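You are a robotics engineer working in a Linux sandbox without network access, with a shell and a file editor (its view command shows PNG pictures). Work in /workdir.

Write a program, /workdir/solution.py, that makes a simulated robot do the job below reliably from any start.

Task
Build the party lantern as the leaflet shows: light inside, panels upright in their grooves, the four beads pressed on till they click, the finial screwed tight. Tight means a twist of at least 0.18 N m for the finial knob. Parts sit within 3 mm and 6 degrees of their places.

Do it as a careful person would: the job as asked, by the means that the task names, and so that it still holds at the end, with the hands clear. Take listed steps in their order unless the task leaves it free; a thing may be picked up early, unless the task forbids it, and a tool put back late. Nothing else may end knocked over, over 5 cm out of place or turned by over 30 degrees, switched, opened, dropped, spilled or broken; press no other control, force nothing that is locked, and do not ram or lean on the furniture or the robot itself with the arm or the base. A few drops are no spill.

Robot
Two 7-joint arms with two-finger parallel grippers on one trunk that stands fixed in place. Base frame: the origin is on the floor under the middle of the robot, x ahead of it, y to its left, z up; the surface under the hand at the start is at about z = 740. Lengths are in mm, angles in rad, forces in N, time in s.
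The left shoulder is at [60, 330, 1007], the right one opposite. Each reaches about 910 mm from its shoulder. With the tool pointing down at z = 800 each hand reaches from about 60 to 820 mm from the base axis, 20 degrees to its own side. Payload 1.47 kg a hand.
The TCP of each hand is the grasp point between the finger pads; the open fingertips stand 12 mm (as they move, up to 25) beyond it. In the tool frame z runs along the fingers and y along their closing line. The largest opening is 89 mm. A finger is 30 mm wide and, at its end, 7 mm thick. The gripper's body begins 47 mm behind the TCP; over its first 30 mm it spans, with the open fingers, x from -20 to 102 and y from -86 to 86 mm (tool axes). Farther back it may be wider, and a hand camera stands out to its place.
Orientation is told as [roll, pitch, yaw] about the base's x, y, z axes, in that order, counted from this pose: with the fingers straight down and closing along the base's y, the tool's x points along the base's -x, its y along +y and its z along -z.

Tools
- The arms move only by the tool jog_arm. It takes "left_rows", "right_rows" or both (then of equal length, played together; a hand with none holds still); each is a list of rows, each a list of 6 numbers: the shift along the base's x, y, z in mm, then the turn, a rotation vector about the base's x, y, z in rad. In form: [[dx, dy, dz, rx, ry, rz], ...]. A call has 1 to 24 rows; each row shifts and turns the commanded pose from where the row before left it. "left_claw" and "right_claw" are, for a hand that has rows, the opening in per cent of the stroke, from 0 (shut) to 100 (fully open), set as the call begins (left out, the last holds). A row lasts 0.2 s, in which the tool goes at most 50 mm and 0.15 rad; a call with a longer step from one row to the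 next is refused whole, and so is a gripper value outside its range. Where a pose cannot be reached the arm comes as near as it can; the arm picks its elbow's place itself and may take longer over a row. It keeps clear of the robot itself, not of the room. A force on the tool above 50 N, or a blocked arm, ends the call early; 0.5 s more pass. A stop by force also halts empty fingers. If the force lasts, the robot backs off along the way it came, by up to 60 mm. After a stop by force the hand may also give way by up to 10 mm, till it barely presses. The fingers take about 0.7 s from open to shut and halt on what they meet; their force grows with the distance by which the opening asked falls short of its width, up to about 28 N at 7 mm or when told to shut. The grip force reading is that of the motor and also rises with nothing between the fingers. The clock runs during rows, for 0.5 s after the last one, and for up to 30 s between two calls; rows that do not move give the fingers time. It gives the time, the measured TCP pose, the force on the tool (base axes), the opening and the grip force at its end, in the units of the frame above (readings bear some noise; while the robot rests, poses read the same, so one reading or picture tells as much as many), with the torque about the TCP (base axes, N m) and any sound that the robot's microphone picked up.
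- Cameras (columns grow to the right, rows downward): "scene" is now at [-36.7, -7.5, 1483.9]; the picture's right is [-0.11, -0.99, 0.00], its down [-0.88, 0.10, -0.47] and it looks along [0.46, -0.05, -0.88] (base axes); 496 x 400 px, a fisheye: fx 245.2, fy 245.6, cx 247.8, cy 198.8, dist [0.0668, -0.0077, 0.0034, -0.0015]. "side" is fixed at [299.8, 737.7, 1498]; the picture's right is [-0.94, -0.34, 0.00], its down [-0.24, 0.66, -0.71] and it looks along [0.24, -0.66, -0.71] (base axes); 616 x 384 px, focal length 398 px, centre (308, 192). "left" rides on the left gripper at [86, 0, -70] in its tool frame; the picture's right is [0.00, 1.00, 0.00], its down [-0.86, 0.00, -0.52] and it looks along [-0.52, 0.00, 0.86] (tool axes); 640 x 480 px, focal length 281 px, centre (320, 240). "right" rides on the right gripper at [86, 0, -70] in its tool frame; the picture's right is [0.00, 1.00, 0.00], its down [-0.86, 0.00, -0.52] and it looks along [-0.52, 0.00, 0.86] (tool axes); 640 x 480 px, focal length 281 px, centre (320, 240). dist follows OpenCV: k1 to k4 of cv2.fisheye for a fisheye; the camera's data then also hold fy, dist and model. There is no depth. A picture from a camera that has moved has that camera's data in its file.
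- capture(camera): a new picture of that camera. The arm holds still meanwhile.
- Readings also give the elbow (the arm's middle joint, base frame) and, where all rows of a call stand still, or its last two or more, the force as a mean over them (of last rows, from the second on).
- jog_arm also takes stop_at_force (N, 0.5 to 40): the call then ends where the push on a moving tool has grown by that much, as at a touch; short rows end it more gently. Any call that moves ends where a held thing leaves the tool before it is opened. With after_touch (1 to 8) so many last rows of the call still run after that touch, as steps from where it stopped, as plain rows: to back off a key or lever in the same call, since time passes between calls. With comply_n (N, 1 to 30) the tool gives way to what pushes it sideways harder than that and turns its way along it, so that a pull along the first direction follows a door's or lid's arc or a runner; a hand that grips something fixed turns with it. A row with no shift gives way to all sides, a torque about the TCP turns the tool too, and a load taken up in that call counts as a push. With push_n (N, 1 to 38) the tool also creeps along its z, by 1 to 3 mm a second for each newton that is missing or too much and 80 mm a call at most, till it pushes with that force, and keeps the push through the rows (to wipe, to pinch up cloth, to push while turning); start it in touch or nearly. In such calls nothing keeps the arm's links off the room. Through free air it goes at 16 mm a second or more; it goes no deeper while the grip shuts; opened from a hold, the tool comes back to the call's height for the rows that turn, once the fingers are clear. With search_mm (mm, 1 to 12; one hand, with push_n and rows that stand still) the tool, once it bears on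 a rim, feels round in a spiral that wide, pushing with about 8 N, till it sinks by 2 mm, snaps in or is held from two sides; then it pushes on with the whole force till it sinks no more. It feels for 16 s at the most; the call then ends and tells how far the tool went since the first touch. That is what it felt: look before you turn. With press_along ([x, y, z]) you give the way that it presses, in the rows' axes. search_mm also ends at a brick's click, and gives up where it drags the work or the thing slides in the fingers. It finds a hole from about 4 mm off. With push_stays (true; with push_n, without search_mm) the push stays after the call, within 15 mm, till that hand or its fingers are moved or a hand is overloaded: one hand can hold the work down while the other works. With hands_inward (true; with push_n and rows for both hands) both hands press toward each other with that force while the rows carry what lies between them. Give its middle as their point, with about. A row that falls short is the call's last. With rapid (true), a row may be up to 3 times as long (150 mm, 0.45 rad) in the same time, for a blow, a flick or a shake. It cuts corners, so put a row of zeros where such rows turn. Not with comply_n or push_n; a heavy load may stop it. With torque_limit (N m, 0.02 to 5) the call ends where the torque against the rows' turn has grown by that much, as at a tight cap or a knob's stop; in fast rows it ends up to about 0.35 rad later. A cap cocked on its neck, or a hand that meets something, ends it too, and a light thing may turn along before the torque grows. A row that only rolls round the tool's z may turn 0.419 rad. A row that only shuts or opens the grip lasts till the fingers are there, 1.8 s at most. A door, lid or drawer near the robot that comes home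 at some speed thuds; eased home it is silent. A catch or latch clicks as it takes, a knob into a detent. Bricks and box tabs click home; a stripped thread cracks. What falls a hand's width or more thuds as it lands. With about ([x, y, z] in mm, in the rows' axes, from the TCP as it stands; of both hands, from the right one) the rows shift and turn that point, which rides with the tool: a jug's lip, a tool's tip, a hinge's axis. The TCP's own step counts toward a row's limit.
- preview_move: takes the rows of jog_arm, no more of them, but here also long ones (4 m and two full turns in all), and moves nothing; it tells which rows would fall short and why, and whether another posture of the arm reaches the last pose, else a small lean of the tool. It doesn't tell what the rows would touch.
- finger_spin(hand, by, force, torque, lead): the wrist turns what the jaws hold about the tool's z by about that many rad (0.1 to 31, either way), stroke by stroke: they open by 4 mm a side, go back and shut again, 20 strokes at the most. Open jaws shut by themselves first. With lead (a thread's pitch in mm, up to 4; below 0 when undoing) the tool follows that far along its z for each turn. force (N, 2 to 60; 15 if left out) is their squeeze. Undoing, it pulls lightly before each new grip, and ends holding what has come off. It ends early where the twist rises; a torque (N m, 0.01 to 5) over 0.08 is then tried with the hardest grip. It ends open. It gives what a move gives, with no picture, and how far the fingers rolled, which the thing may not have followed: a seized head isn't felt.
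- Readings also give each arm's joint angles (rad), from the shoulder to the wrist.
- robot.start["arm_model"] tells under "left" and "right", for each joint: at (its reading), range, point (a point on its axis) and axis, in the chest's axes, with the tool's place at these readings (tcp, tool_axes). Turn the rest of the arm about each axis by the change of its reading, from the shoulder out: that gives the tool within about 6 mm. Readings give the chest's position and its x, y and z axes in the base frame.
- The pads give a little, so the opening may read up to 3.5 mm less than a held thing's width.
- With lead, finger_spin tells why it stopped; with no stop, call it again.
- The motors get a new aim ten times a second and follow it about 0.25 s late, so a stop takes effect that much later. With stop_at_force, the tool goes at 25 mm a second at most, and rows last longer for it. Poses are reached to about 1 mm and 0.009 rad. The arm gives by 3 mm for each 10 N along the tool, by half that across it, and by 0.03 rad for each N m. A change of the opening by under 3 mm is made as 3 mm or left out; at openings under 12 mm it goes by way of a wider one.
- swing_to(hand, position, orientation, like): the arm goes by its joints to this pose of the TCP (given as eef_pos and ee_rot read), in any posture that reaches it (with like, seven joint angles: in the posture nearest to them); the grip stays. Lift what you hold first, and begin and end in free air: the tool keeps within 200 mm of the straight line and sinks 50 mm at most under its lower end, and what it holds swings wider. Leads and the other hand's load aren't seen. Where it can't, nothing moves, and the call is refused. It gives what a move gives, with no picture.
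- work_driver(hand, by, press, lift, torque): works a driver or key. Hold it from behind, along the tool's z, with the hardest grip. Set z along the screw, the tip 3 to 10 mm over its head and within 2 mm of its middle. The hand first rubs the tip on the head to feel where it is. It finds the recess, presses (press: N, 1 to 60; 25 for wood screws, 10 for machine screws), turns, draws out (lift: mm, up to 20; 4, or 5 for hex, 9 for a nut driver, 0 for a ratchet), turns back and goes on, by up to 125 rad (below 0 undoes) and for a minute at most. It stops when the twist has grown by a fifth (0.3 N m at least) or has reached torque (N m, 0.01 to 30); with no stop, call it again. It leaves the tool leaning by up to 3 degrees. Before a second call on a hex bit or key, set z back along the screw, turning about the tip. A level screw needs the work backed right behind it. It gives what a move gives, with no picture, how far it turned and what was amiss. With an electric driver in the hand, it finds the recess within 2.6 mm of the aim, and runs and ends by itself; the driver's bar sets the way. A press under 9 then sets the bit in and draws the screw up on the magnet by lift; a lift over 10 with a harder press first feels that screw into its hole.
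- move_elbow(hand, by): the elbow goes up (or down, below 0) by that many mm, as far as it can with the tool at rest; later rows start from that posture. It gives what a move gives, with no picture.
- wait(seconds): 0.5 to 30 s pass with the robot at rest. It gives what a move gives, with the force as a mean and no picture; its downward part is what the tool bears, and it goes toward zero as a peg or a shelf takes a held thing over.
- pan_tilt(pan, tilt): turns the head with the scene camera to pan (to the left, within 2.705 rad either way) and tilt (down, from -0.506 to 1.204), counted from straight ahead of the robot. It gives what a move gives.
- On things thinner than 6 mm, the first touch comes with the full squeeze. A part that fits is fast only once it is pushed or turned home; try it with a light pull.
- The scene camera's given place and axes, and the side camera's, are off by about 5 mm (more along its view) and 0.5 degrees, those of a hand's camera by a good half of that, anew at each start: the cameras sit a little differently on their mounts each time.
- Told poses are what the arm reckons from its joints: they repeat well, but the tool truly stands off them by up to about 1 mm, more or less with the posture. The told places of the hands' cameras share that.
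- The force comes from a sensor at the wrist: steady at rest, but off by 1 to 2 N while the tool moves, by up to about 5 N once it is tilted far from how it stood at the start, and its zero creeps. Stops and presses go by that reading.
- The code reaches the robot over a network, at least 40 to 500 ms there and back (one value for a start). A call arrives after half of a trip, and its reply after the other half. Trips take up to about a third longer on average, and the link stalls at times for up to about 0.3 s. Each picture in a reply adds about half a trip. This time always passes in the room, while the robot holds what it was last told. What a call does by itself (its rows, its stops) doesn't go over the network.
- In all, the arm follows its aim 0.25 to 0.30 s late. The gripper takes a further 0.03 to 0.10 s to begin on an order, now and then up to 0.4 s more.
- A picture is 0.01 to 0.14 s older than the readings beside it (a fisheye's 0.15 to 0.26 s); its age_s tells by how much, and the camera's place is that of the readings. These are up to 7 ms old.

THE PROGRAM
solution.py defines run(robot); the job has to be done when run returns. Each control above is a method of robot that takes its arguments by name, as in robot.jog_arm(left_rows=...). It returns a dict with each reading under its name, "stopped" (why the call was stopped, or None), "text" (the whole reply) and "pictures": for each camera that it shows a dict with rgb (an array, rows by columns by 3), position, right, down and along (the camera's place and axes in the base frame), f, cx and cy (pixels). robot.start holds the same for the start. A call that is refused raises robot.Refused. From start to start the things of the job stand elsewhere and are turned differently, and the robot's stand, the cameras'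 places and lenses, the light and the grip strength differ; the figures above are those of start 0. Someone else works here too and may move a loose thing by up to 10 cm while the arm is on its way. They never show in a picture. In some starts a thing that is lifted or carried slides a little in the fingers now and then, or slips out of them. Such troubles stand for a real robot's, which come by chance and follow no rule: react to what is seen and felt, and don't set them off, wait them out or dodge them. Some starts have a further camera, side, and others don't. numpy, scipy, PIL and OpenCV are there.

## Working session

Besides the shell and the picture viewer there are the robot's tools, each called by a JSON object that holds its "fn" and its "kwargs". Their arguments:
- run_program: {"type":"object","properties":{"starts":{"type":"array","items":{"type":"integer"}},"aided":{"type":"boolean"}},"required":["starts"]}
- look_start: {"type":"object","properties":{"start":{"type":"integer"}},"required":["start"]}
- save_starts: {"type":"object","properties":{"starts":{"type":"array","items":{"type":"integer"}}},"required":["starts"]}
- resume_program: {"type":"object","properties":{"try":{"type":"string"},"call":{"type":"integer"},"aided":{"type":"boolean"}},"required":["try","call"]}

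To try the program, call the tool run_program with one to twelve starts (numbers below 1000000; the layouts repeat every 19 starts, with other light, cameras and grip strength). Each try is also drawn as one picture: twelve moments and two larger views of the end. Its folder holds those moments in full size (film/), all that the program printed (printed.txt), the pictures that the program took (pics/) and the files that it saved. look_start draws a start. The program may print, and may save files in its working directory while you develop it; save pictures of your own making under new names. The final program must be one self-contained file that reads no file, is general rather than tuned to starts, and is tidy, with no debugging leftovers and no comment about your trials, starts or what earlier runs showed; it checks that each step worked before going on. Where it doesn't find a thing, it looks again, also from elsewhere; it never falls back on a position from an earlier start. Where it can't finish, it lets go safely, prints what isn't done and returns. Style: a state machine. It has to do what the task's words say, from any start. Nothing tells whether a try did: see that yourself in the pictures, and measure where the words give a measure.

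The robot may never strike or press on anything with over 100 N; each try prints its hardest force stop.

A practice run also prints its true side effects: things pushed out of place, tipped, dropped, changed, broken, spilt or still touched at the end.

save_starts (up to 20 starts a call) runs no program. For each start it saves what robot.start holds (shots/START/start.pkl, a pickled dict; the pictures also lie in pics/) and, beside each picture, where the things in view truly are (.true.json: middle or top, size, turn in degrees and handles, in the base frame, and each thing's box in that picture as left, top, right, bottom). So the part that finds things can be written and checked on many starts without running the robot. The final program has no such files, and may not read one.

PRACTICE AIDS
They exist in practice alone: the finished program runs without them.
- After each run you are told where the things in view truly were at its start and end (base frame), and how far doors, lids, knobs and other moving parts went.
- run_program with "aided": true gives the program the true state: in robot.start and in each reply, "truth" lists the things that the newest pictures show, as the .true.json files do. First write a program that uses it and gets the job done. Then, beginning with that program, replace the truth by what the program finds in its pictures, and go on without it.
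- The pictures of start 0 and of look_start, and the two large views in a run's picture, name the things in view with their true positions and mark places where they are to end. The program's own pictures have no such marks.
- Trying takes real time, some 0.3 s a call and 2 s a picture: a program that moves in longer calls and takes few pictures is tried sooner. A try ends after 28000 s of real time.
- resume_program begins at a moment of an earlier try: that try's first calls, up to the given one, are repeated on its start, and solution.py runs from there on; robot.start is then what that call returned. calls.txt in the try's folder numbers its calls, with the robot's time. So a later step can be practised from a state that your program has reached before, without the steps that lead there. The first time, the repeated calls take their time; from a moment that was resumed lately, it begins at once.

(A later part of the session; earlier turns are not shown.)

```bash
cd /workdir && ls && wc -l src/*.py && cat src/a_head.py src/e_arm.py
```

```text
build.py
cal1.py
cal2.py
cal3.py
cal9.pkl
colstat.py
dims.py
ex1.py
ex2.py
ex3.py
explore_base.py
fit1.py
fit2.py
lg.py
lib.py
mont.py
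mounts.pkl
ortho.py
parts_fit.py
pics
runs
shots
show.py
solution.py
src
src_old
start0
t1.py
t2.py
t3.py
t_cal.py
t_plan.py
t_run.py
tt.py
v
z.py
zz.py
  110 src/a_head.py
  132 src/b_shape.py
  271 src/c_parts.py
  270 src/d_picture.py
  194 src/e_arm.py
  209 src/f_scene.py
  212 src/g_plan.py
  446 src/h_build.py
   74 src/z_dev.py
 1918 total
"""Builds the party lantern in the order of its leaflet.

The hand cameras find the parts: colour marks give a rough pose, and a fit of the part's
edges gives the exact one.  A state machine (Builder) then takes each part through
choose, approach, grasp, carry, seat, fasten, release and check.

Lengths are in mm and angles in rad.  A pose is a 4x4 matrix; a part's own frame has
its origin in the middle of its foot and z along its axis.
"""
import functools
import heapq
import math
from collections import Counter, namedtuple

import cv2
import numpy as np
from scipy.spatial import ConvexHull
from scipy.spatial.transform import Rotation

# ------------------------------------------------------------------ poses

X, Y, Z = np.eye(3)
DOWN = np.diag([-1.0, 1.0, -1.0])       # the tool's axes with the fingers straight down
QUARTER, HALF, FULL = math.pi / 2, math.pi, 2 * math.pi


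def unit(v):
    return np.asarray(v, float) / (np.linalg.norm(v) + 1e-12)


def turn(vector):
    return cv2.Rodrigues(np.asarray(vector, float))[0]


def turn_of(matrix):
    return Rotation.from_matrix(matrix).as_rotvec()


def pose(position=(0, 0, 0), axes=None):
    result = np.eye(4)
    result[:3, 3] = position
    if axes is not None:
        result[:3, :3] = axes
    return result


def inverse(p):
    return pose(-p[:3, :3].T @ p[:3, 3], p[:3, :3].T)


def apply(p, points):
    return np.asarray(points, float) @ p[:3, :3].T + p[:3, 3]


def shifted(p, shift):
    return pose(p[:3, 3] + shift, p[:3, :3])


def nudged(p, step, axes=np.eye(3)):
    """The pose shifted by step[:3] and turned about its origin by step[3:6], both in axes."""
    return pose(p[:3, 3] + axes @ step[:3], turn(axes @ step[3:6]) @ p[:3, :3])


def step_between(a, b):
    """The shift and the turn, in the base's axes, that take the pose a to b."""
    return np.r_[b[:3, 3] - a[:3, 3], turn_of(b[:3, :3] @ a[:3, :3].T)]


def gap_between(a, b):
    """How far apart two poses are: a distance and an angle."""
    step = step_between(a, b)
    return np.linalg.norm(step[:3]), np.linalg.norm(step[3:])


def raised(p, height):
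    return shifted(p, Z * height)


def upright(position, yaw=0.0):
    return pose(position, turn(Z * yaw))


def yaw_of(p):
    return np.arctan2(p[..., 1, 0] - p[..., 0, 1], p[..., 0, 0] + p[..., 1, 1])


def tilt_of(p):
    return math.acos(np.clip(p[2, 2], -1, 1))


def rotation_onto(a, b):
    """The least turn that takes the direction a to b."""
    return unit(np.cross(a, b)) * math.acos(np.clip(unit(a) @ unit(b), -1, 1))


def wrap(angle, period=FULL):
    return (angle + period / 2) % period - period / 2


def heading(angle):
    return np.array([math.cos(angle), math.sin(angle), 0.0])


def apart(a, b):
    """The level distance of two poses."""
    return float(np.linalg.norm(a[:2, 3] - b[:2, 3]))


def ramp(value, zero, one):
    return np.clip((value - zero) / (one - zero), 0, 1)


# ------------------------------------------------------------------ the arms

class Trouble(Exception):
    """Something did not go as planned."""


def camera_of(shot):
    left, _, right = np.linalg.svd(np.c_[shot["right"], shot["down"], shot["along"]])
    return pose(shot["position"], left @ right)


def lean_of(tool):
    """The turn that takes straight down to the tool's z."""
    return rotation_onto(-Z, tool[:3, 2])


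class Arm:
    """One arm with its gripper and camera.  tool is the measured pose and aim the commanded one."""

    WRIST, OFFSET, UPPER, LOWER = 247.0, 76.0, 298.0, 351.0     # lengths of its links
    SPAN = 644.0
    PACE, SPIN = 45.0, 0.14                                     # the longest row
    GRAIN = np.array([0.55] * 3 + [0.006] * 3)                  # how nearly a pose can be reached

    def __init__(self, robot, side):
        self.robot, self.side, self.sign = robot, side, 1 if side == "left" else -1
        self.shoulder = np.array([60.0, 330.0 * self.sign, 1007.0])
        self.load, self.clicked = [], False     # load: the held shape, with its pose in the tool's frame
        self.mount = MOUNT
        told = camera_of(robot.start["pictures"][side]) @ inverse(MOUNT)
        self.offset = told[:3, 3] - robot.start[f"{side}_eef_pos"]      # from the readings to the camera's places
        self.read(robot.start)
        self.aim = self.tool

    def read(self, reply):
        axes = Rotation.from_euler("xyz", reply[f"{self.side}_ee_rot"]).as_matrix() @ DOWN
        self.tool = pose(reply[f"{self.side}_eef_pos"] + self.offset, axes)
        self.opening = float(reply[f"{self.side}_opening"])
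        self.force = np.array(reply[f"{self.side}_wrist_force"], float)
        self.torque = np.array(reply[f"{self.side}_ft_torque"], float)
        last_joint = self.sign * reply[f"{self.side}_joint angles"][6]
        self.twist = last_joint + wrap(self.twist_of(self.tool) - last_joint)
        self.stopped, self.text = reply.get("stopped"), reply.get("text", "")
        self.listen(reply)

    def listen(self, reply):
        self.clicked |= any(sound in str(reply.get("heard")) for sound in ("snap", "click"))

    def picture(self, shot):
        return Picture(shot, camera_of(shot) @ inverse(MOUNT), self.mount, self.opening)

    def look(self):
        reply = self.robot.capture(camera=self.side)
        picture = self.picture(reply["pictures"][self.side])
        self.listen(reply)
        self.offset = self.offset + 0.2 * np.clip(picture.tool[:3, 3] - self.tool[:3, 3], -0.5, 0.5)
        self.tool = picture.tool
        return picture

    # ---- what the arm can reach

    def pivot(self, tool):
        """Where the forearm ends, counted from the shoulder."""
        axis = tool[:3, 2]
        wrist = tool[:3, 3] - self.WRIST * axis - self.shoulder
        return wrist - self.OFFSET * unit(wrist - (wrist @ axis) * axis)

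    def span(self, tool):
        return float(np.linalg.norm(self.pivot(tool)))

    def forearm(self, tool):
        """The forearm's pose, with the elbow up."""
        pivot = self.pivot(tool)
        span = np.linalg.norm(pivot)
        bend = math.acos(np.clip((span ** 2 + self.LOWER ** 2 - self.UPPER ** 2) / (2 * span * self.LOWER), -1, 1))
        along = turn(unit(np.cross(-pivot, Z)) * bend) @ -pivot
        return pose(self.shoulder + pivot, turn(rotation_onto(Z, along)))

    def bearing(self, tool):
        x, y, _ = tool[:3, 3] - self.WRIST * tool[:3, 2] - self.shoulder
        return math.atan2(y, x)

    def twist_of(self, tool):
        """The roll of the wrist, 0 with the camera away from the shoulder; it ends short of a half turn."""
        return wrap(yaw_of(tool[:3, :3] @ DOWN) - self.bearing(tool) - HALF)

    def posed(self, position, twist, lean=np.zeros(3)):
        yaw = twist + HALF + self.bearing(pose(position, turn(lean) @ DOWN))
        return pose(position, turn(lean) @ turn(Z * yaw) @ DOWN)

    def parking(self):
        """A pose out of the way."""
        return self.posed(np.array([300.0, 500.0 * self.sign, 1090.0]), np.clip(self.twist, -2, 2))

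    def within_reach(self, tool):
        """The pose, drawn in toward the shoulder as far as need be."""
        for _ in range(100):
            if self.span(tool) <= self.SPAN:
                break
            tool = shifted(tool, -4 * heading(self.bearing(tool)))
        return tool

    def strain(self, tool):
        """How awkward a pose is; infinite if it is out of reach."""
        span, twist = self.span(tool), self.twist_of(tool)
        if span > self.SPAN:
            return math.inf
        return float(2 * ramp(span, 590, self.SPAN) ** 2 + 2 * ramp(span, 220, 100) + 4 * ramp(abs(twist), 2.0, 3.0)
                     + 0.15 * abs(twist - self.twist) + 3 * np.linalg.norm(lean_of(tool))
                     + 8 * ramp(-self.sign * tool[1, 3], 80, 480))

    def sweep(self, start, goal, twist, count=None):
        """Poses from start, where the wrist has this twist, to goal, without rolling through its stop."""
        first = np.r_[start[:3, 3], twist + wrap(self.twist_of(start) - twist), lean_of(start)]
        change = np.r_[goal[:3, 3], self.twist_of(goal), lean_of(goal)] - first
        if count is None:
            roll = change[3] + wrap(self.bearing(goal) - self.bearing(start))
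            angle = np.linalg.norm(np.r_[roll, change[4:]])
            count = math.ceil(max(np.linalg.norm(change[:3]) / self.PACE, angle / self.SPIN, 0.9) * 1.1)
        return [self.posed(v[:3], v[3], v[4:]) for v in first + np.arange(1, count + 1)[:, None] / count * change]

    def can_follow(self, way):
        rows = [step_between(a, b).tolist() for a, b in zip([self.aim, *way], way)]
        return "fall short" not in self.robot.preview_move(**{f"{self.side}_rows": rows})["text"]

    # ---- moving

    def jog(self, rows, opening=None, **options):
        if opening is not None:
            options[f"{self.side}_claw"] = min(100.0, 100.0 * opening / STROKE)
        self.read(self.robot.jog_arm(**{f"{self.side}_rows": [list(map(float, row)) for row in rows]}, **options))
        for row in rows:
            self.aim = nudged(self.aim, row)
        off = step_between(self.aim, self.tool)
        self.aim = nudged(self.aim, off * (np.abs(off) > 3 * self.GRAIN))
        if self.stopped or "push_n" in options:
            self.aim = self.tool

    def follow(self, way, opening=None, **options):
        """Takes the tool through the poses; a repeated pose is a pause.  Gives whether it was stopped."""
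        rows = []
        for a, b in zip([self.aim, *way], way):
            step = step_between(a, b)
            count = math.ceil(max(np.linalg.norm(step[:3]) / 49, np.linalg.norm(step[3:]) / 0.148, 0.9))
            rows += [step / count] * count
        for first in range(0, len(rows), 24):
            self.jog(rows[first:first + 24], opening, **options)
            if self.stopped:
                return True
        return False

    def move(self, way, opening=None):
        """Follows a way through free air and makes sure of its last pose."""
        for part in (way, way[-1:]):
            if self.follow(part, opening):
                raise Trouble(f"the {self.side} arm was stopped: {self.stopped}")
            distance, angle = gap_between(self.tool, way[-1])
            if distance < 2.5 and angle < 0.02:
                return
        if distance > 6 or angle > 0.06:
            raise Trouble(f"the {self.side} arm fell short of its pose")

    def settle(self, held, goal, slack):
        """Trims the tool's pose till the held part is at the goal."""
        for _ in range(4):
            error = step_between(self.tool @ held, goal)
            error *= np.abs(error) > self.GRAIN * (1, 1, 3, 1, 1, 1) * slack
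            if not error.any():
                return
            self.follow([nudged(self.aim @ held, error) @ inverse(held)])

    def lower(self, depth, force, careful=()):
        """Goes straight down till it touches, slowly at the end and around the careful depths."""
        depths, done = [], 0.0
        while done < depth:
            ahead = min(d - done for d in (*careful, depth) if d + 4 > done)
            done = min(depth, done + np.clip(ahead - 6, 2, 40))
            depths.append(done)
        return self.follow([raised(self.aim, -d) for d in depths], stop_at_force=force)

    def press(self, force, seconds, **options):
        """Pushes straight down with this force."""
        self.jog(np.zeros((round(seconds / 0.2), 6)), push_n=force, press_along=[0, 0, -1], **options)

    def set_fingers(self, opening):
        self.jog(np.zeros((1, 6)), opening)

    def spin(self, angle, **options):
        reply = self.robot.finger_spin(hand=self.side, by=angle, **options)
        self.read(reply)
        self.rolled = reply["fingers rolled"]
        self.aim = self.tool
```

```bash
cd /workdir && cat src/h_build.py
```

```text
# ------------------------------------------------------------------ the state machine

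class Builder:
    """Each state is a method that does its share of the work and gives the next state."""

    TRIES = 10          # for each part
    HOME = 2.5          # how near a part has to be to its place
    TWIST = 0.25        # N m, for the finial

    def __init__(self, robot):
        self.robot, self.scene = robot, Scene()
        self.arms = [Arm(robot, "left"), Arm(robot, "right")]
        self.planner = Planner(self.scene, self.arms)
        self.state, self.todo, self.tries = "begin", list(STEPS), 0
        self.unmeasured, self.views = list(self.arms), []
        self.thing = self.plan = self.lost_at = None
        self.afterwards = None

    def run(self):
        while self.state:
            mark(self)  #dev
            try:
                self.state = getattr(self, self.state)()
            except (Trouble, self.robot.Refused) as trouble:
                print(f"{self.state}: {trouble}")
                note("TROUBLE", trouble)  #dev
                self.tries += 1
                self.state = "recover" if self.tries < self.TRIES + 4 and self.state != "finish" else None
        left = Counter(step.kind.name for step in self.todo)
        print("Not done: " + ", ".join(f"{name} ({count})" for name, count in left.items()) if left
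              else "The lantern is built.")

    # ---- helpers

    @property
    def arm(self):
        return self.planner.working

    @property
    def step(self):
        return self.todo[0]

    @property
    def width(self):
        return GRIPS[self.thing.kind].width

    @property
    def held(self):
        """The held part's pose in the tool's frame, or None."""
        return self.plan.arm.load[0][1] if self.plan and self.plan.arm.load else None

    @held.setter
    def held(self, at):
        self.plan.arm.load = [] if at is None else [(self.thing.kind.shape, at)]

    def travel(self, arm, goal, opening=None):
        self.planner.hand_over_to(arm)
        arm.move(self.planner.route(arm, goal, max(arm.opening, opening or 0)), opening)

    def look_at(self, point, height, twist=None, arm=None):
        if arm is None:
            arm = min((arm for arm in self.arms if not arm.load),
                      key=lambda a: np.linalg.norm(point - a.shoulder) - 150 * (a is self.arm))
        if twist is None:
            twist = float(np.clip(arm.twist, -2, 2))
        self.travel(arm, self.planner.view(arm, point, height, twist), STROKE)
        return arm.look()

    def look_again(self, point, height):
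        """Looks at the point from another side."""
        return self.look_at(point, height, self.arm.twist - math.copysign(1.6, self.arm.twist), self.arm)

    def seek(self, pictures, centre, radius):
        self.scene.find(([LARGE_ROOF], [FRAME], [SMALL_ROOF], [LIGHT], [POST], [FINIAL, BEAD]), pictures,
                        self.scene.spots(centre, radius))

    def lose(self, thing):
        self.lost_at = thing.middle
        self.scene.loose.remove(thing)
        return "choose"

    def holding(self):
        return abs(self.plan.arm.opening - self.width) < min(5.0, 0.6 * self.width)

    def see_held(self):
        """Takes a picture, and measures in it how the part sits in the fingers."""
        if not self.holding():
            raise Trouble(f"the {self.thing.kind.name} has left the fingers")
        picture = self.arm.look()
        fit = self.scene.fit_held(self.thing.kind.shape, self.held, tip_reach(self.width) - 8, picture)
        if fit.support > 0.35:
            held, planned = inverse(picture.tool) @ fit.pose, inverse(self.plan.hold.tool)
            self.held = pose(held[:3, 3], planned[:3, :3]) if gap_between(held, planned)[1] < 0.02 else held
        return picture

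    def sees_lantern(self, picture):
        """Measures where the lantern stands, which may have been pushed."""
        scene, held = self.scene, [(shape, picture.tool @ at) for shape, at in self.arm.load]
        return scene.track_lantern([picture], held) or (scene.find_lantern([picture], 130, held)
                                                        and scene.track_lantern([picture], held))

    def goal(self):
        """The pose in which the part is to be left."""
        if not self.plan.seats:
            return self.plan.put.part
        depth = RIMS[self.thing.kind][0]
        entry = self.scene.base @ raised(self.step.place, depth)
        return self.thing.kind.nearest(upright(entry[:3, 3] - Z * depth, yaw_of(entry)), self.plan.put.part)

    def short_by(self):
        """How far the held part is above its place."""
        return (self.plan.arm.tool @ self.held)[2, 3] - self.goal()[2, 3]

    def let_go(self):
        """Opens the fingers and lifts them off the part."""
        arm, thing = self.arm, self.thing
        thing.pose, thing.sure, self.held = arm.tool @ self.held, False, None
        self.scene.loose.append(thing)
        arm.set_fingers(self.width + GAP)
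        arm.move([raised(arm.aim, 15), arm.within_reach(raised(arm.aim, 55))])

    # ---- states: finding

    def begin(self):
        """Finds the base in the first pictures, or else by looking over the table."""
        if self.scene.find_lantern([arm.picture(self.robot.start["pictures"][arm.side]) for arm in self.arms], 400):
            return "measure"
        self.afterwards = "measure"
        return "relocate"

    def relocate(self):
        """Looks for the lantern from above, further and further from its last place."""
        scene = self.scene
        for shift in ((0, 0), (-90, 90), (-90, -90), (60, 200), (60, -200), (-150, 300), (-150, -300)):
            point = np.r_[scene.base[:2, 3] + shift, MAT]
            if scene.find_lantern([self.look_at(point, scene.lantern.high[2] + 80)], 400):
                return self.afterwards
        self.tries += 3
        raise Trouble("the lantern is not in view")

    def measure(self):
        """Measures one arm's camera on the base, and has it look over its side of the kit."""
        scene, arm = self.scene, self.unmeasured[0]
        views, side = [], math.copysign(1, arm.twist)
        for twist in (1.9, 0.3, -1.4):
            views.append(self.look_at(scene.base[:3, 3], 195, side * twist, arm))
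        if not scene.find_lantern(views[-1:], 140):
            self.tries, self.afterwards = self.tries + 1, "choose"
            return "relocate"
        base, support = calibrate(views, scene.base)
        note("calibrated", arm.side, base, support, step_between(MOUNT, views[0].mount) * [1, 1, 1, 1e3, 1e3, 1e3])  #dev
        if support < 0.5:
            raise Trouble("the views of the base don't agree")
        scene.base, arm.mount = base, views[0].mount
        views += [self.look_at(base[:3, 3] + (-60, across * arm.sign, 0), 215, None, arm) for across in (200, 380)]
        self.views += views
        self.unmeasured.remove(arm)
        return "choose"

    def take_stock(self):
        """Finds the mat, the leaflet and the parts in the pictures taken so far."""
        scene = self.scene
        if not scene.find_store(self.views):
            self.views = [self.look_at(scene.base[:3, 3] + 230 * heading(self.tries + k * FULL / 6), 220)
                          for k in range(6)]
            raise Trouble("the posts and panels were not found")
        scene.find_leaflet(self.views)
        self.seek(self.views, apply(scene.mat, (*MAT_MIDDLE, 0)), 520)
        self.views, self.tries = [], 0
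        return "choose"

    def search(self):
        """Looks where a part was last seen, and then all over the mat and around it."""
        scene, kind = self.scene, self.step.kind
        points = [apply(scene.mat, (*(MAT_MIDDLE + (x, y)), 0)) for x in (-130, 110) for y in range(-380, 381, 190)]
        point = np.r_[(self.arm.tool[:3, 3] if self.lost_at is None else self.lost_at)[:2], MAT]
        while True:
            pictures = []
            for look in (self.look_at, self.look_again):
                pictures.append(look(point, 165))
                self.seek(pictures, point, 260)
                if any(thing.kind is kind for thing in scene.loose):
                    self.lost_at = None
                    return "choose"
            if not points:
                self.tries += 4
                raise Trouble(f"the {kind.name} was not found")
            points.sort(key=lambda p: -np.linalg.norm(p - point))
            point = points.pop()

    def inspect(self):
        """Looks closely, from two sides, at a part that lies or leans."""
        scene, thing = self.scene, self.thing
        point = np.r_[thing.middle[:2], MAT]
        pictures = [self.look_at(point, 90), self.look_again(point, 90)]
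        fits = [(thing.kind, scene.fit_resting(thing.kind, thing.pose, pictures, scene.bodies(thing)))]
        if fits[0][1].support < 0.7:
            kinds = [kind for kind in (FINIAL, BEAD) if scene.missing(kind) and thing.kind in (FINIAL, BEAD)]
            fits += scene.candidates({thing.kind, *kinds}, pictures, scene.spots(point, 24), thing)
        kind, fit = max(fits, key=lambda item: item[1].support)
        note("inspected", kind.name, fit.pose, fit.support, fit.count, "headroom", scene.headroom(kind.shape, fit.pose))  #dev
        if fit.support < scene.SEEN:
            self.tries += 1
            return self.lose(thing)
        thing.kind, thing.pose, thing.sure = kind, fit.pose, True
        return "choose"

    def choose(self):
        """Picks a part for the next step, and plans how to move it."""
        if not self.todo or self.tries >= self.TRIES:
            return "finish"
        if self.unmeasured or self.scene.mat is None:
            return "measure" if self.unmeasured else "take_stock"
        planner, place = self.planner, self.step.place
        things = [thing for thing in self.scene.loose if thing.kind is self.step.kind]
        if not things:
            return "search"
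        target = self.scene.base @ place
        things.sort(key=lambda t: (t is not self.thing, tilt_of(t.pose) > 0.5, abs(t.pose[0, 3] - target[0, 3])))
        for self.thing in things:
            if not self.thing.sure:
                return "inspect"
            self.plan = (planner.to_lantern(self.thing, place) or planner.to_its_foot(self.thing)
                         or planner.to_a_better_place(self.thing))
            if self.plan:
                return "approach"
        self.tries += 2
        raise Trouble(f"there is no way to take the {self.step.kind.name}")

    # ---- states: taking

    def approach(self):
        """Goes above the part, and makes sure that it still is where it was."""
        plan, thing = self.plan, self.thing
        self.travel(plan.arm, raised(plan.pick.part, plan.pick.lift) @ plan.hold.tool, self.width + GAP)
        self.tries += 1
        if not self.scene.track(thing, self.arm.look()):
            return self.lose(thing)
        distance, angle = gap_between(thing.kind.nearest(thing.pose, plan.pick.part), plan.pick.part)
        if distance > 4 or angle > 0.15:
            thing.sure = self.scene.stands_on_mat(thing.kind, thing.pose)
            return "choose"
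        return "grasp"

    def grasp(self):
        """Feels down around the part, closes on it and lifts it."""
        arm, plan, thing = self.arm, self.plan, self.thing
        part = thing.kind.nearest(thing.pose, plan.pick.part)
        hover = raised(part, plan.pick.lift) @ plan.hold.tool
        arm.move([raised(hover, -10)])
        if arm.lower(plan.pick.lift - 10, 6):
            if arm.tool[2, 3] > hover[2, 3] - plan.pick.lift + 2.5:
                raise Trouble(f"the fingers met something beside the {thing.kind.name}")
            arm.follow([raised(arm.tool, 1.5)])
        if not self.scene.track(thing, arm.look()) or apart(thing.pose, part) > 3.5:
            raise Trouble(f"the {thing.kind.name} is not between the fingers")
        arm.set_fingers(0)
        if not self.holding():
            raise Trouble(f"the fingers closed to {arm.opening:.0f} mm on the {thing.kind.name}")
        held = inverse(plan.hold.tool)
        held[[0, 2], 3] = (inverse(arm.tool) @ thing.kind.nearest(thing.pose, part))[[0, 2], 3]
        self.held = held
        self.scene.loose.remove(thing)
        if arm.follow([raised(arm.aim, 12), raised(arm.aim, 28)], stop_at_force=20):
            raise Trouble(f"the {thing.kind.name} did not come up")
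        arm.move([hover])
        self.see_held()
        return "carry"

    def carry(self):
        arm = self.plan.arm
        hover = raised(self.goal(), self.plan.put.lift) @ inverse(self.held)
        if self.plan.seats and arm.span(hover) > arm.SPAN + 4:
            return "take_back"
        self.travel(arm, hover)
        return "line_up" if self.plan.seats else "set_down"

    def take_back(self):
        self.plan = self.plan._replace(put=self.plan.pick, seats=False)
        return "carry"

    def set_down(self):
        """Leaves the part on the mat, to be taken again with a better hold."""
        arm, put = self.arm, self.plan.put
        self.see_held()
        arm.move([raised(put.part, put.lift - 10) @ inverse(self.held)])
        if arm.lower(put.lift - 10, 4):
            arm.follow([raised(arm.tool, 1.0)])
        self.let_go()
        self.thing.pose = self.scene.at_rest(self.thing.kind, self.thing.pose)
        return "choose"

    # ---- states: placing

    def line_up(self):
        """Brings the held part exactly over its place, as the hand's camera sees both."""
        arm = self.arm
        for _ in range(3):
            if not self.sees_lantern(self.see_held()):
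                self.tries, self.afterwards = self.tries + 1, "carry"
                return "relocate" if self.tries < self.TRIES else "take_back"
            wanted = raised(self.goal(), self.plan.put.lift)
            error = step_between(arm.tool @ self.held, wanted)
            note("error", error * [1, 1, 1, 1e3, 1e3, 1e3])  #dev
            if np.abs(error[:2]).max() > 12 or np.abs(error[3:]).max() > 0.15:
                self.tries += 1
                return "carry" if self.tries < self.TRIES else "take_back"
            arm.settle(self.held, wanted, 1.0 if self.thing.kind in (POST, PANEL, FINIAL) else 1.4)
            note("settled", step_between(arm.tool @ self.held, wanted) * [1, 1, 1, 1e3, 1e3, 1e3])  #dev
            if np.abs(error[:2]).max() < 2.5 and np.abs(error[3:]).max() < 0.025:
                break
        return "seat"

    def seat(self):
        """Lowers the part till it is home, feeling for the way in where it meets a rim."""
        arm, kind = self.arm, self.thing.kind
        enough = {BEAD: 9.5, FINIAL: 9.5}.get(kind, self.HOME)
        arm.clicked = False
        for _ in range(4):
            depth = self.short_by()
            arm.lower(depth + 2.5, 6, [depth - rim for rim in RIMS[kind]])
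            note("lowered", self.short_by(), arm.force)  #dev
            seen = self.sees_lantern(self.see_held())
            note("seated", self.short_by())  #dev
            if self.short_by() < enough:
                return {BEAD: "click", FINIAL: "screw"}.get(kind, "release")
            if not seen or apart(arm.tool @ self.held, self.goal()) > 4.5:
                break
            arm.press(10, 0.4, search_mm=3)
            note("searched", self.short_by(), arm.force)  #dev
            if self.short_by() > depth - 2 and depth < self.plan.put.lift - 4:
                break
        if self.tries > 1 and self.short_by() < 24 and kind not in (BEAD, FINIAL):
            return "release"        # it may have slid in the fingers unseen; the check will tell
        raise Trouble(f"the {kind.name} stops {self.short_by():.0f} mm short of its place")

    def click(self):
        """Presses the bead on as hard as the fingers can hold it."""
        if not self.arm.clicked:
            self.arm.press(17, 1.6)
            note("pressed", self.short_by(), self.arm.force, self.arm.clicked)  #dev
        if self.short_by() > 5:
            raise Trouble("the bead does not go onto its rod")
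        self.let_go()
        return "check" if self.arm.clicked else "press_home"

    def press_home(self):
        """Presses the bead on with the shut fingertips, harder each time, till it clicks."""
        arm, axes = self.arm, self.arm.aim[:3, :3]
        self.sees_lantern(arm.look())
        top = self.goal()[:3, 3] + Z * BEAD.shape.high[2]
        arm.move([arm.aim, pose(top + Z * 14 - axes[:, 2] * tip_reach(0), axes)], 0)
        arm.lower(16, 4, [8])
        for force in (24, 31, 38):
            if not arm.clicked:
                arm.press(force, 1.6)
                note("pressed", force, arm.tool[2, 3] + axes[2, 2] * tip_reach(0) - top[2], arm.force, arm.clicked)  #dev
        arm.move([raised(arm.aim, 15), arm.within_reach(raised(arm.aim, 55))], self.width + GAP)
        return "check"

    def screw(self):
        for _ in range(6):
            self.arm.spin(31, force=20, torque=self.TWIST, lead=1.25)
            note("spun", self.short_by(), self.arm.force, self.arm.text[-600:].replace("\n", " / "))  #dev
            self.arm.look()
            if self.arm.stopped or self.arm.rolled < 12:
                break
        return "tighten"

    def tighten(self):
        """Turns the finial with the hardest grip, and reads the twist."""
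        arm = self.arm
        for limit in (0.12, 0.22):
            arm.move(arm.sweep(arm.aim, arm.posed(arm.aim[:3, 3], 1.0), arm.twist), self.width + 10)
            arm.set_fingers(0)
            note("before", arm.torque, arm.tool)  #dev
            arm.jog([[0, 0, 0, 0, 0, -0.035]] * 24, torque_limit=limit)
            note("after", arm.torque, arm.tool)  #dev
            self.sees_lantern(arm.look())
            arm.set_fingers(self.width + 10)
        return "release"

    def release(self):
        self.let_go()
        return "check"

    def check(self):
        """Looks whether the part sits in its place; if it doesn't, it is taken up again."""
        scene, thing, kind = self.scene, self.thing, self.thing.kind
        picture = self.arm.look() if self.afterwards != "check" else self.look_at(self.goal()[:3, 3], 150)
        self.afterwards = None
        if not self.sees_lantern(picture) and self.tries < self.TRIES:
            self.tries, self.afterwards = self.tries + 1, "check"
            return "relocate"
        place, others = kind.nearest(scene.base @ self.step.place, thing.pose), scene.bodies(thing)
        fit = max((Fit(kind.shape, raised(place, height), [picture], [0.5, 0.5, 3, 0.01, 0.01, 0.02], others)
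                   for height in (0, *RIMS[kind])), key=lambda fit: fit.support)
        note("checked", inverse(place) @ fit.pose, fit.support, fit.count)  #dev
        distance, angle = gap_between(place, fit.pose)
        if fit.support < scene.FOUND:
            self.tries += 1
            return "choose"
        if distance > self.HOME + 0.5 or angle > 0.07:
            thing.pose, thing.sure = fit.pose, True
            raise Trouble(f"the {kind.name} is {distance:.0f} mm off its place")
        scene.loose.remove(thing)
        scene.add_to_lantern(self.todo.pop(0))
        self.tries, self.thing = 0, None
        return "choose"

    # ---- states: trouble and the end

    def recover(self):
        """Gets the hand clear, and goes on from what it finds between its fingers."""
        arm = self.arm
        if arm is None:
            return "choose"
        if self.held is not None:
            self.planner.working = arm = self.plan.arm
            if self.holding():
                over_place = apart(arm.tool @ self.held, self.goal()) < 20
                rise = self.plan.put.lift - self.short_by() if over_place else 30
                if not arm.follow([arm.within_reach(raised(arm.aim, max(rise, 5)))], stop_at_force=15):
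                    return "carry" if self.tries < self.TRIES or not self.plan.seats else "take_back"
            self.let_go()
            if self.plan.seats and apart(self.thing.pose, self.goal()) < 20:
                return "check"
            self.lost_at = self.thing.middle
            self.scene.loose.remove(self.thing)
            return "choose"
        if self.thing in self.scene.loose and apart(self.thing.pose, self.scene.base) > 90:
            self.thing.sure = False
            arm.set_fingers(max(arm.opening, self.width + GAP))
        arm.move([arm.within_reach(raised(arm.aim, np.clip(1000 - arm.aim[2, 3], 5, 70)))])
        return "choose"

    def finish(self):
        """Takes the hands away from the work."""
        for arm in self.arms:
            self.planner.park(arm)


def run(robot):
    Builder(robot).run()
```

```bash
cd /workdir && cat src/g_plan.py
```

```text
# ------------------------------------------------------------------ planning

GAP = 14.0          # how much wider than a part the fingers open
HOVER = 8.0         # a part is lined up this far above the lantern's top

Hold = namedtuple("Hold", "cost lean tool")         # tool is the tool's pose in the part's frame
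End = namedtuple("End", "cost part lift")           # a part's pose, left or reached by a straight lift
Plan = namedtuple("Plan", "arm thing hold pick put seats")


@functools.lru_cache(maxsize=None)
def holds_of(kind):
    """The ways to hold a kind of part; the first has the tool on the part's axis."""
    grip, holds = GRIPS[kind], []
    fingers, rest = hand_shapes(round(grip.width + 3))
    for lean in np.radians([0, 10, 20, 30] + [45, 60, 70, 80, 90] * (len(kind.rests) > 1)):
        pads = [(edge, bite) for edge in (0, 4, 8) for bite in (grip.bite, 5)]
        if not lean:
            pads = [(edge, grip.bite) for edge in ((0,) if kind.period else (0, -8, 8))]
        for side in (1, -1) if lean else (1,):
            axes = turn(Y * side * lean) @ DOWN
            for slide in grip.slides:
                for edge, bite in pads:
                    tool = pose(grip.touch + X * slide + axes @ (side * edge, 0, bite - tip_reach(grip.width)), axes)
                    if (clearance(fingers, tool, kind.shape, np.eye(4), 2) > 0.7
                            and clearance(rest, tool, kind.shape, np.eye(4), 5) > 3):
                        holds.append(Hold(0.05 * abs(edge) + 0.1 * (grip.bite - bite) + 0.02 * abs(slide), lean, tool))
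    return holds


class Planner:
    """Chooses an arm and a hold for a part, and ways through the air."""

    def __init__(self, scene, arms):
        self.scene, self.arms, self.working = scene, arms, None

    def hand_over_to(self, arm):
        """Makes this the working arm, once the other one is out of the way."""
        for other in self.arms:
            if other is not arm:
                self.park(other)
        self.working = arm

    def park(self, arm):
        if apart(arm.tool, arm.parking()) > 20:
            self.working = arm
            arm.move(self.route(arm, arm.parking(), arm.opening))

    def obstacles(self, without=None):
        return Obstacles(self.scene.bodies(without))

    def crowding(self, arm, tool, width, obstacles):
        """How cramped the hand is on its way straight down to this pose; infinite if it has no room."""
        fingers, rest = hand_shapes(round(width + GAP))
        if (self.scene.headroom(hand_shapes(round(width))[0], tool, 1.5) < 0.6
                or self.scene.headroom(fingers, tool, 1.5) < 0.6 or self.scene.headroom(rest, tool, 3) < 6):
            return math.inf
        way = [raised(tool, height) for height in (0, 15, 35, 70)]
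        near = obstacles.room([(fingers, at) for at in way], 7)
        if near < 0.6:
            return math.inf
        far = obstacles.room([(rest, at) for at in way] + [(FOREARM, arm.forearm(tool))], 15)
        return math.inf if far < 4 else float(3 * ramp(near, 7, 0) + 3 * ramp(far, 15, 3))

    @staticmethod
    def ranked(arm, hold, ends):
        """The ends that the arm reaches with this hold, the easiest first, as (cost, end)."""
        costs = [(end.cost + arm.strain(end.part @ hold.tool), end) for end in ends
                 if arm.span(raised(end.part, end.lift) @ hold.tool) <= arm.SPAN]
        return sorted((item for item in costs if item[0] < math.inf), key=lambda item: item[0])

    def easiest(self, arm, hold, ranked, width, obstacles, banned):
        best = (math.inf, None)
        for cost, end in ranked:
            tool = end.part @ hold.tool
            if cost >= best[0]:
                break
            if not any(other is arm and np.less(gap_between(tool, at), (40, 0.2)).all() for other, at in banned):
                best = min(best, (cost + self.crowding(arm, tool, width, obstacles), end), key=lambda item: item[0])
        return best

    def transfer(self, thing, holds, puts, seats):
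        """The easiest plan that takes the thing to one of puts(hold), or None."""
        kind, obstacles, queue, banned = thing.kind, self.obstacles(thing), [], []
        top, width = apply(thing.pose, kind.shape.corners)[:, 2].max(), GRIPS[kind].width
        fingers = hand_shapes(round(width + GAP))[0]
        for hold in holds:
            picks = [End(0.0, twin, max(45.0, top + 20 - apply(twin @ hold.tool, fingers.corners)[:, 2].min()))
                     for twin in kind.twins(thing.pose)
                     if abs(twin[2, 1]) < 0.6 and (twin @ hold.tool)[2, 2] < -0.4]
            for arm in self.arms:
                ends = [self.ranked(arm, hold, picks)]
                ends.append(self.ranked(arm, hold, puts(hold)) if ends[0] else [])
                if all(ends):
                    own = hold._replace(cost=hold.cost + 0.5 * (arm is not self.working))
                    queue.append((own.cost + ends[0][0][0] + ends[1][0][0], len(queue), arm, own, ends, None))
        heapq.heapify(queue)
        while queue and len(banned) < 20:
            cost, order, arm, hold, ends, plan = heapq.heappop(queue)
            if plan is None:
                pick = self.easiest(arm, hold, ends[0], width, obstacles, banned)
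                put = self.easiest(arm, hold, ends[1], width, obstacles, banned) if pick[1] else pick
                if put[1]:
                    plan = Plan(arm, thing, hold, pick[1], put[1], seats)
                    heapq.heappush(queue, (hold.cost + pick[0] + put[0], order, arm, hold, ends, plan))
                continue
            self.hand_over_to(arm)
            beyond = self.beyond_reach(plan)
            note("plan", kind.name, arm.side, cost, "lean", math.degrees(hold.lean), hold.cost, plan.pick.part @ hold.tool, plan.put.part @ hold.tool, "ok" if beyond is None else "no")  #dev
            if beyond is None:
                return plan
            banned.append((arm, beyond))
            queue = [item[:5] + (None,) for item in queue] + [(cost, order, arm, hold, ends, None)]
            heapq.heapify(queue)
        return None

    @staticmethod
    def beyond_reach(plan):
        """Asks the robot; gives the first of the plan's two tool poses that it can't reach."""
        arm, way = plan.arm, []
        at, twist = arm.aim, arm.twist
        for end in (plan.pick, plan.put):
            tool = end.part @ plan.hold.tool
            hover = raised(tool, end.lift)
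            level = max(at[2, 3], hover[2, 3])
            sweep = arm.sweep(raised(at, level - at[2, 3]), raised(hover, level - hover[2, 3]), twist, 6)
            way += [*map(arm.within_reach, sweep), hover, tool, hover]
            if not arm.can_follow(way):
                return tool
            at, twist = hover, arm.twist_of(hover)
        return None

    def free_spots(self, thing, most=5):
        """Roomy places on the mat, well apart from each other."""
        scene, obstacles = self.scene, self.obstacles(thing)
        spots = grid(apply(scene.mat, (*MAT_MIDDLE, 0)), 400, 25.0)
        room = -scene.beyond_mat(spots) + 10
        for low, high in zip(obstacles.lows, obstacles.highs):
            outside = np.maximum(low - spots, spots - high)[:, :2].clip(0)
            room = np.minimum(room, np.linalg.norm(outside, axis=1))
        worth = np.minimum(room, 90) - 0.03 * np.linalg.norm(spots - thing.middle, axis=1)
        chosen = []
        for index in np.argsort(-worth):
            if (len(chosen) < most and room[index] > thing.kind.shape.high[0] + 20
                    and all(np.linalg.norm(spots[index] - spot) > 70 for spot in chosen)):
                chosen.append(spots[index])
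        return chosen

    def set_downs(self, kind, hold, spots, poses):
        """Ends that leave the part on one of the spots, turned as one of the (cost, pose) pairs."""
        fingers, ends = hand_shapes(round(GRIPS[kind].width))[0], []
        for cost, at in poses:
            foot = apply(at, kind.shape.corners)[:, 2].min()
            drop = max(0.0, foot + 1.5 - apply(at @ hold.tool, fingers.corners)[:, 2].min())
            if drop < 5 and (at @ hold.tool)[2, 2] < -0.4:
                ends += [End(cost + 0.3 * drop, upright(spot + Z * (drop - foot), yaw) @ at, 40.0)
                         for spot in spots for yaw in np.arange(0, FULL, FULL / 12)]
        return ends

    def to_lantern(self, thing, place):
        kind, scene = thing.kind, self.scene
        lift = scene.lantern.high[2] + HOVER - place[2, 3]
        ends = [End(0.0, twin, lift) for twin in kind.twins(scene.base @ place)]
        holds = [hold for hold in holds_of(kind) if hold.lean < (0.8 if kind is POST else 0.55)]
        return self.transfer(thing, holds[:1] if kind is FINIAL else holds, lambda hold: ends, True)

    def to_its_foot(self, thing):
        """Stands the part on a free spot; a squat one rights itself from a slant."""
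        kind, spots = thing.kind, self.free_spots(thing)
        slants = (0.0,) if kind.period else (0.0, 0.17, -0.17, 0.32, -0.32, 0.47, -0.47)
        poses = [(5 * abs(slant), pose(axes=turn(Y * slant))) for slant in slants]
        return self.transfer(thing, holds_of(kind), lambda hold: self.set_downs(kind, hold, spots, poses), False)

    def to_a_better_place(self, thing):
        """Lays the part on a free spot as it lies now, but turned another way."""
        kind, spots = thing.kind, self.free_spots(thing)
        poses = [(0.0, pose(axes=turn(Y * side * QUARTER))) for side in (1, -1)]
        return self.transfer(thing, holds_of(kind), lambda hold: self.set_downs(kind, hold, spots, poses), False)

    def route(self, arm, goal, opening):
        """A way up, across and down to the goal; a long one passes higher than the lantern's top."""
        other = next(other for other in self.arms if other is not arm)
        obstacles = Obstacles(self.scene.bodies() + [(PALM, other.tool), (FOREARM, other.forearm(other.tool))])
        carried = [*arm.load, *((shape, np.eye(4)) for shape in hand_shapes(round(opening)))]
        start = arm.aim
        floor = MAT + (self.scene.lantern.high[2] if apart(start, goal) > 130 else 15)
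        wanted = 18 if apart(start, goal) > 20 or gap_between(start, goal)[1] > 0.3 else 4

        def room(tool):
            bodies = [(shape, tool @ at) for shape, at in carried]
            above = min(apply(at, shape.corners)[:, 2].min() for shape, at in bodies) - floor
            return above if above < wanted else obstacles.room(bodies + [(FOREARM, arm.forearm(tool))], 20)

        for level in np.arange(max(start[2, 3], goal[2, 3]), 1250, 20):
            first, last = (raised(at, level - at[2, 3]) for at in (start, goal))
            across = [arm.within_reach(at) for at in [first, *arm.sweep(first, last, arm.twist)]]
            if all(room(at) >= wanted for at in across[::-1]):
                rises, sinks = (int(level - at[2, 3] > 3) for at in (start, goal))
                return across[:1] * (2 * rises) + across[1:] + across[-1:] * sinks + [goal]
        raise Trouble(f"the {arm.side} arm has no free way")

    def view(self, arm, point, height, twist):
        """A pose from which the arm's camera sees the point well, at least this high above it."""
        tool = arm.posed(point + Z * height, twist)
        obstacles, hand = self.obstacles(), hand_shapes(round(STROKE))
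        for extra in range(0, 300, 15):
            at = arm.within_reach(shifted(tool, Z * extra + tool[:3, 0] * (0.45 * (height + extra) - 55)))
            if obstacles.room([(shape, at) for shape in hand], 25) >= 25:
                break
        return at
```

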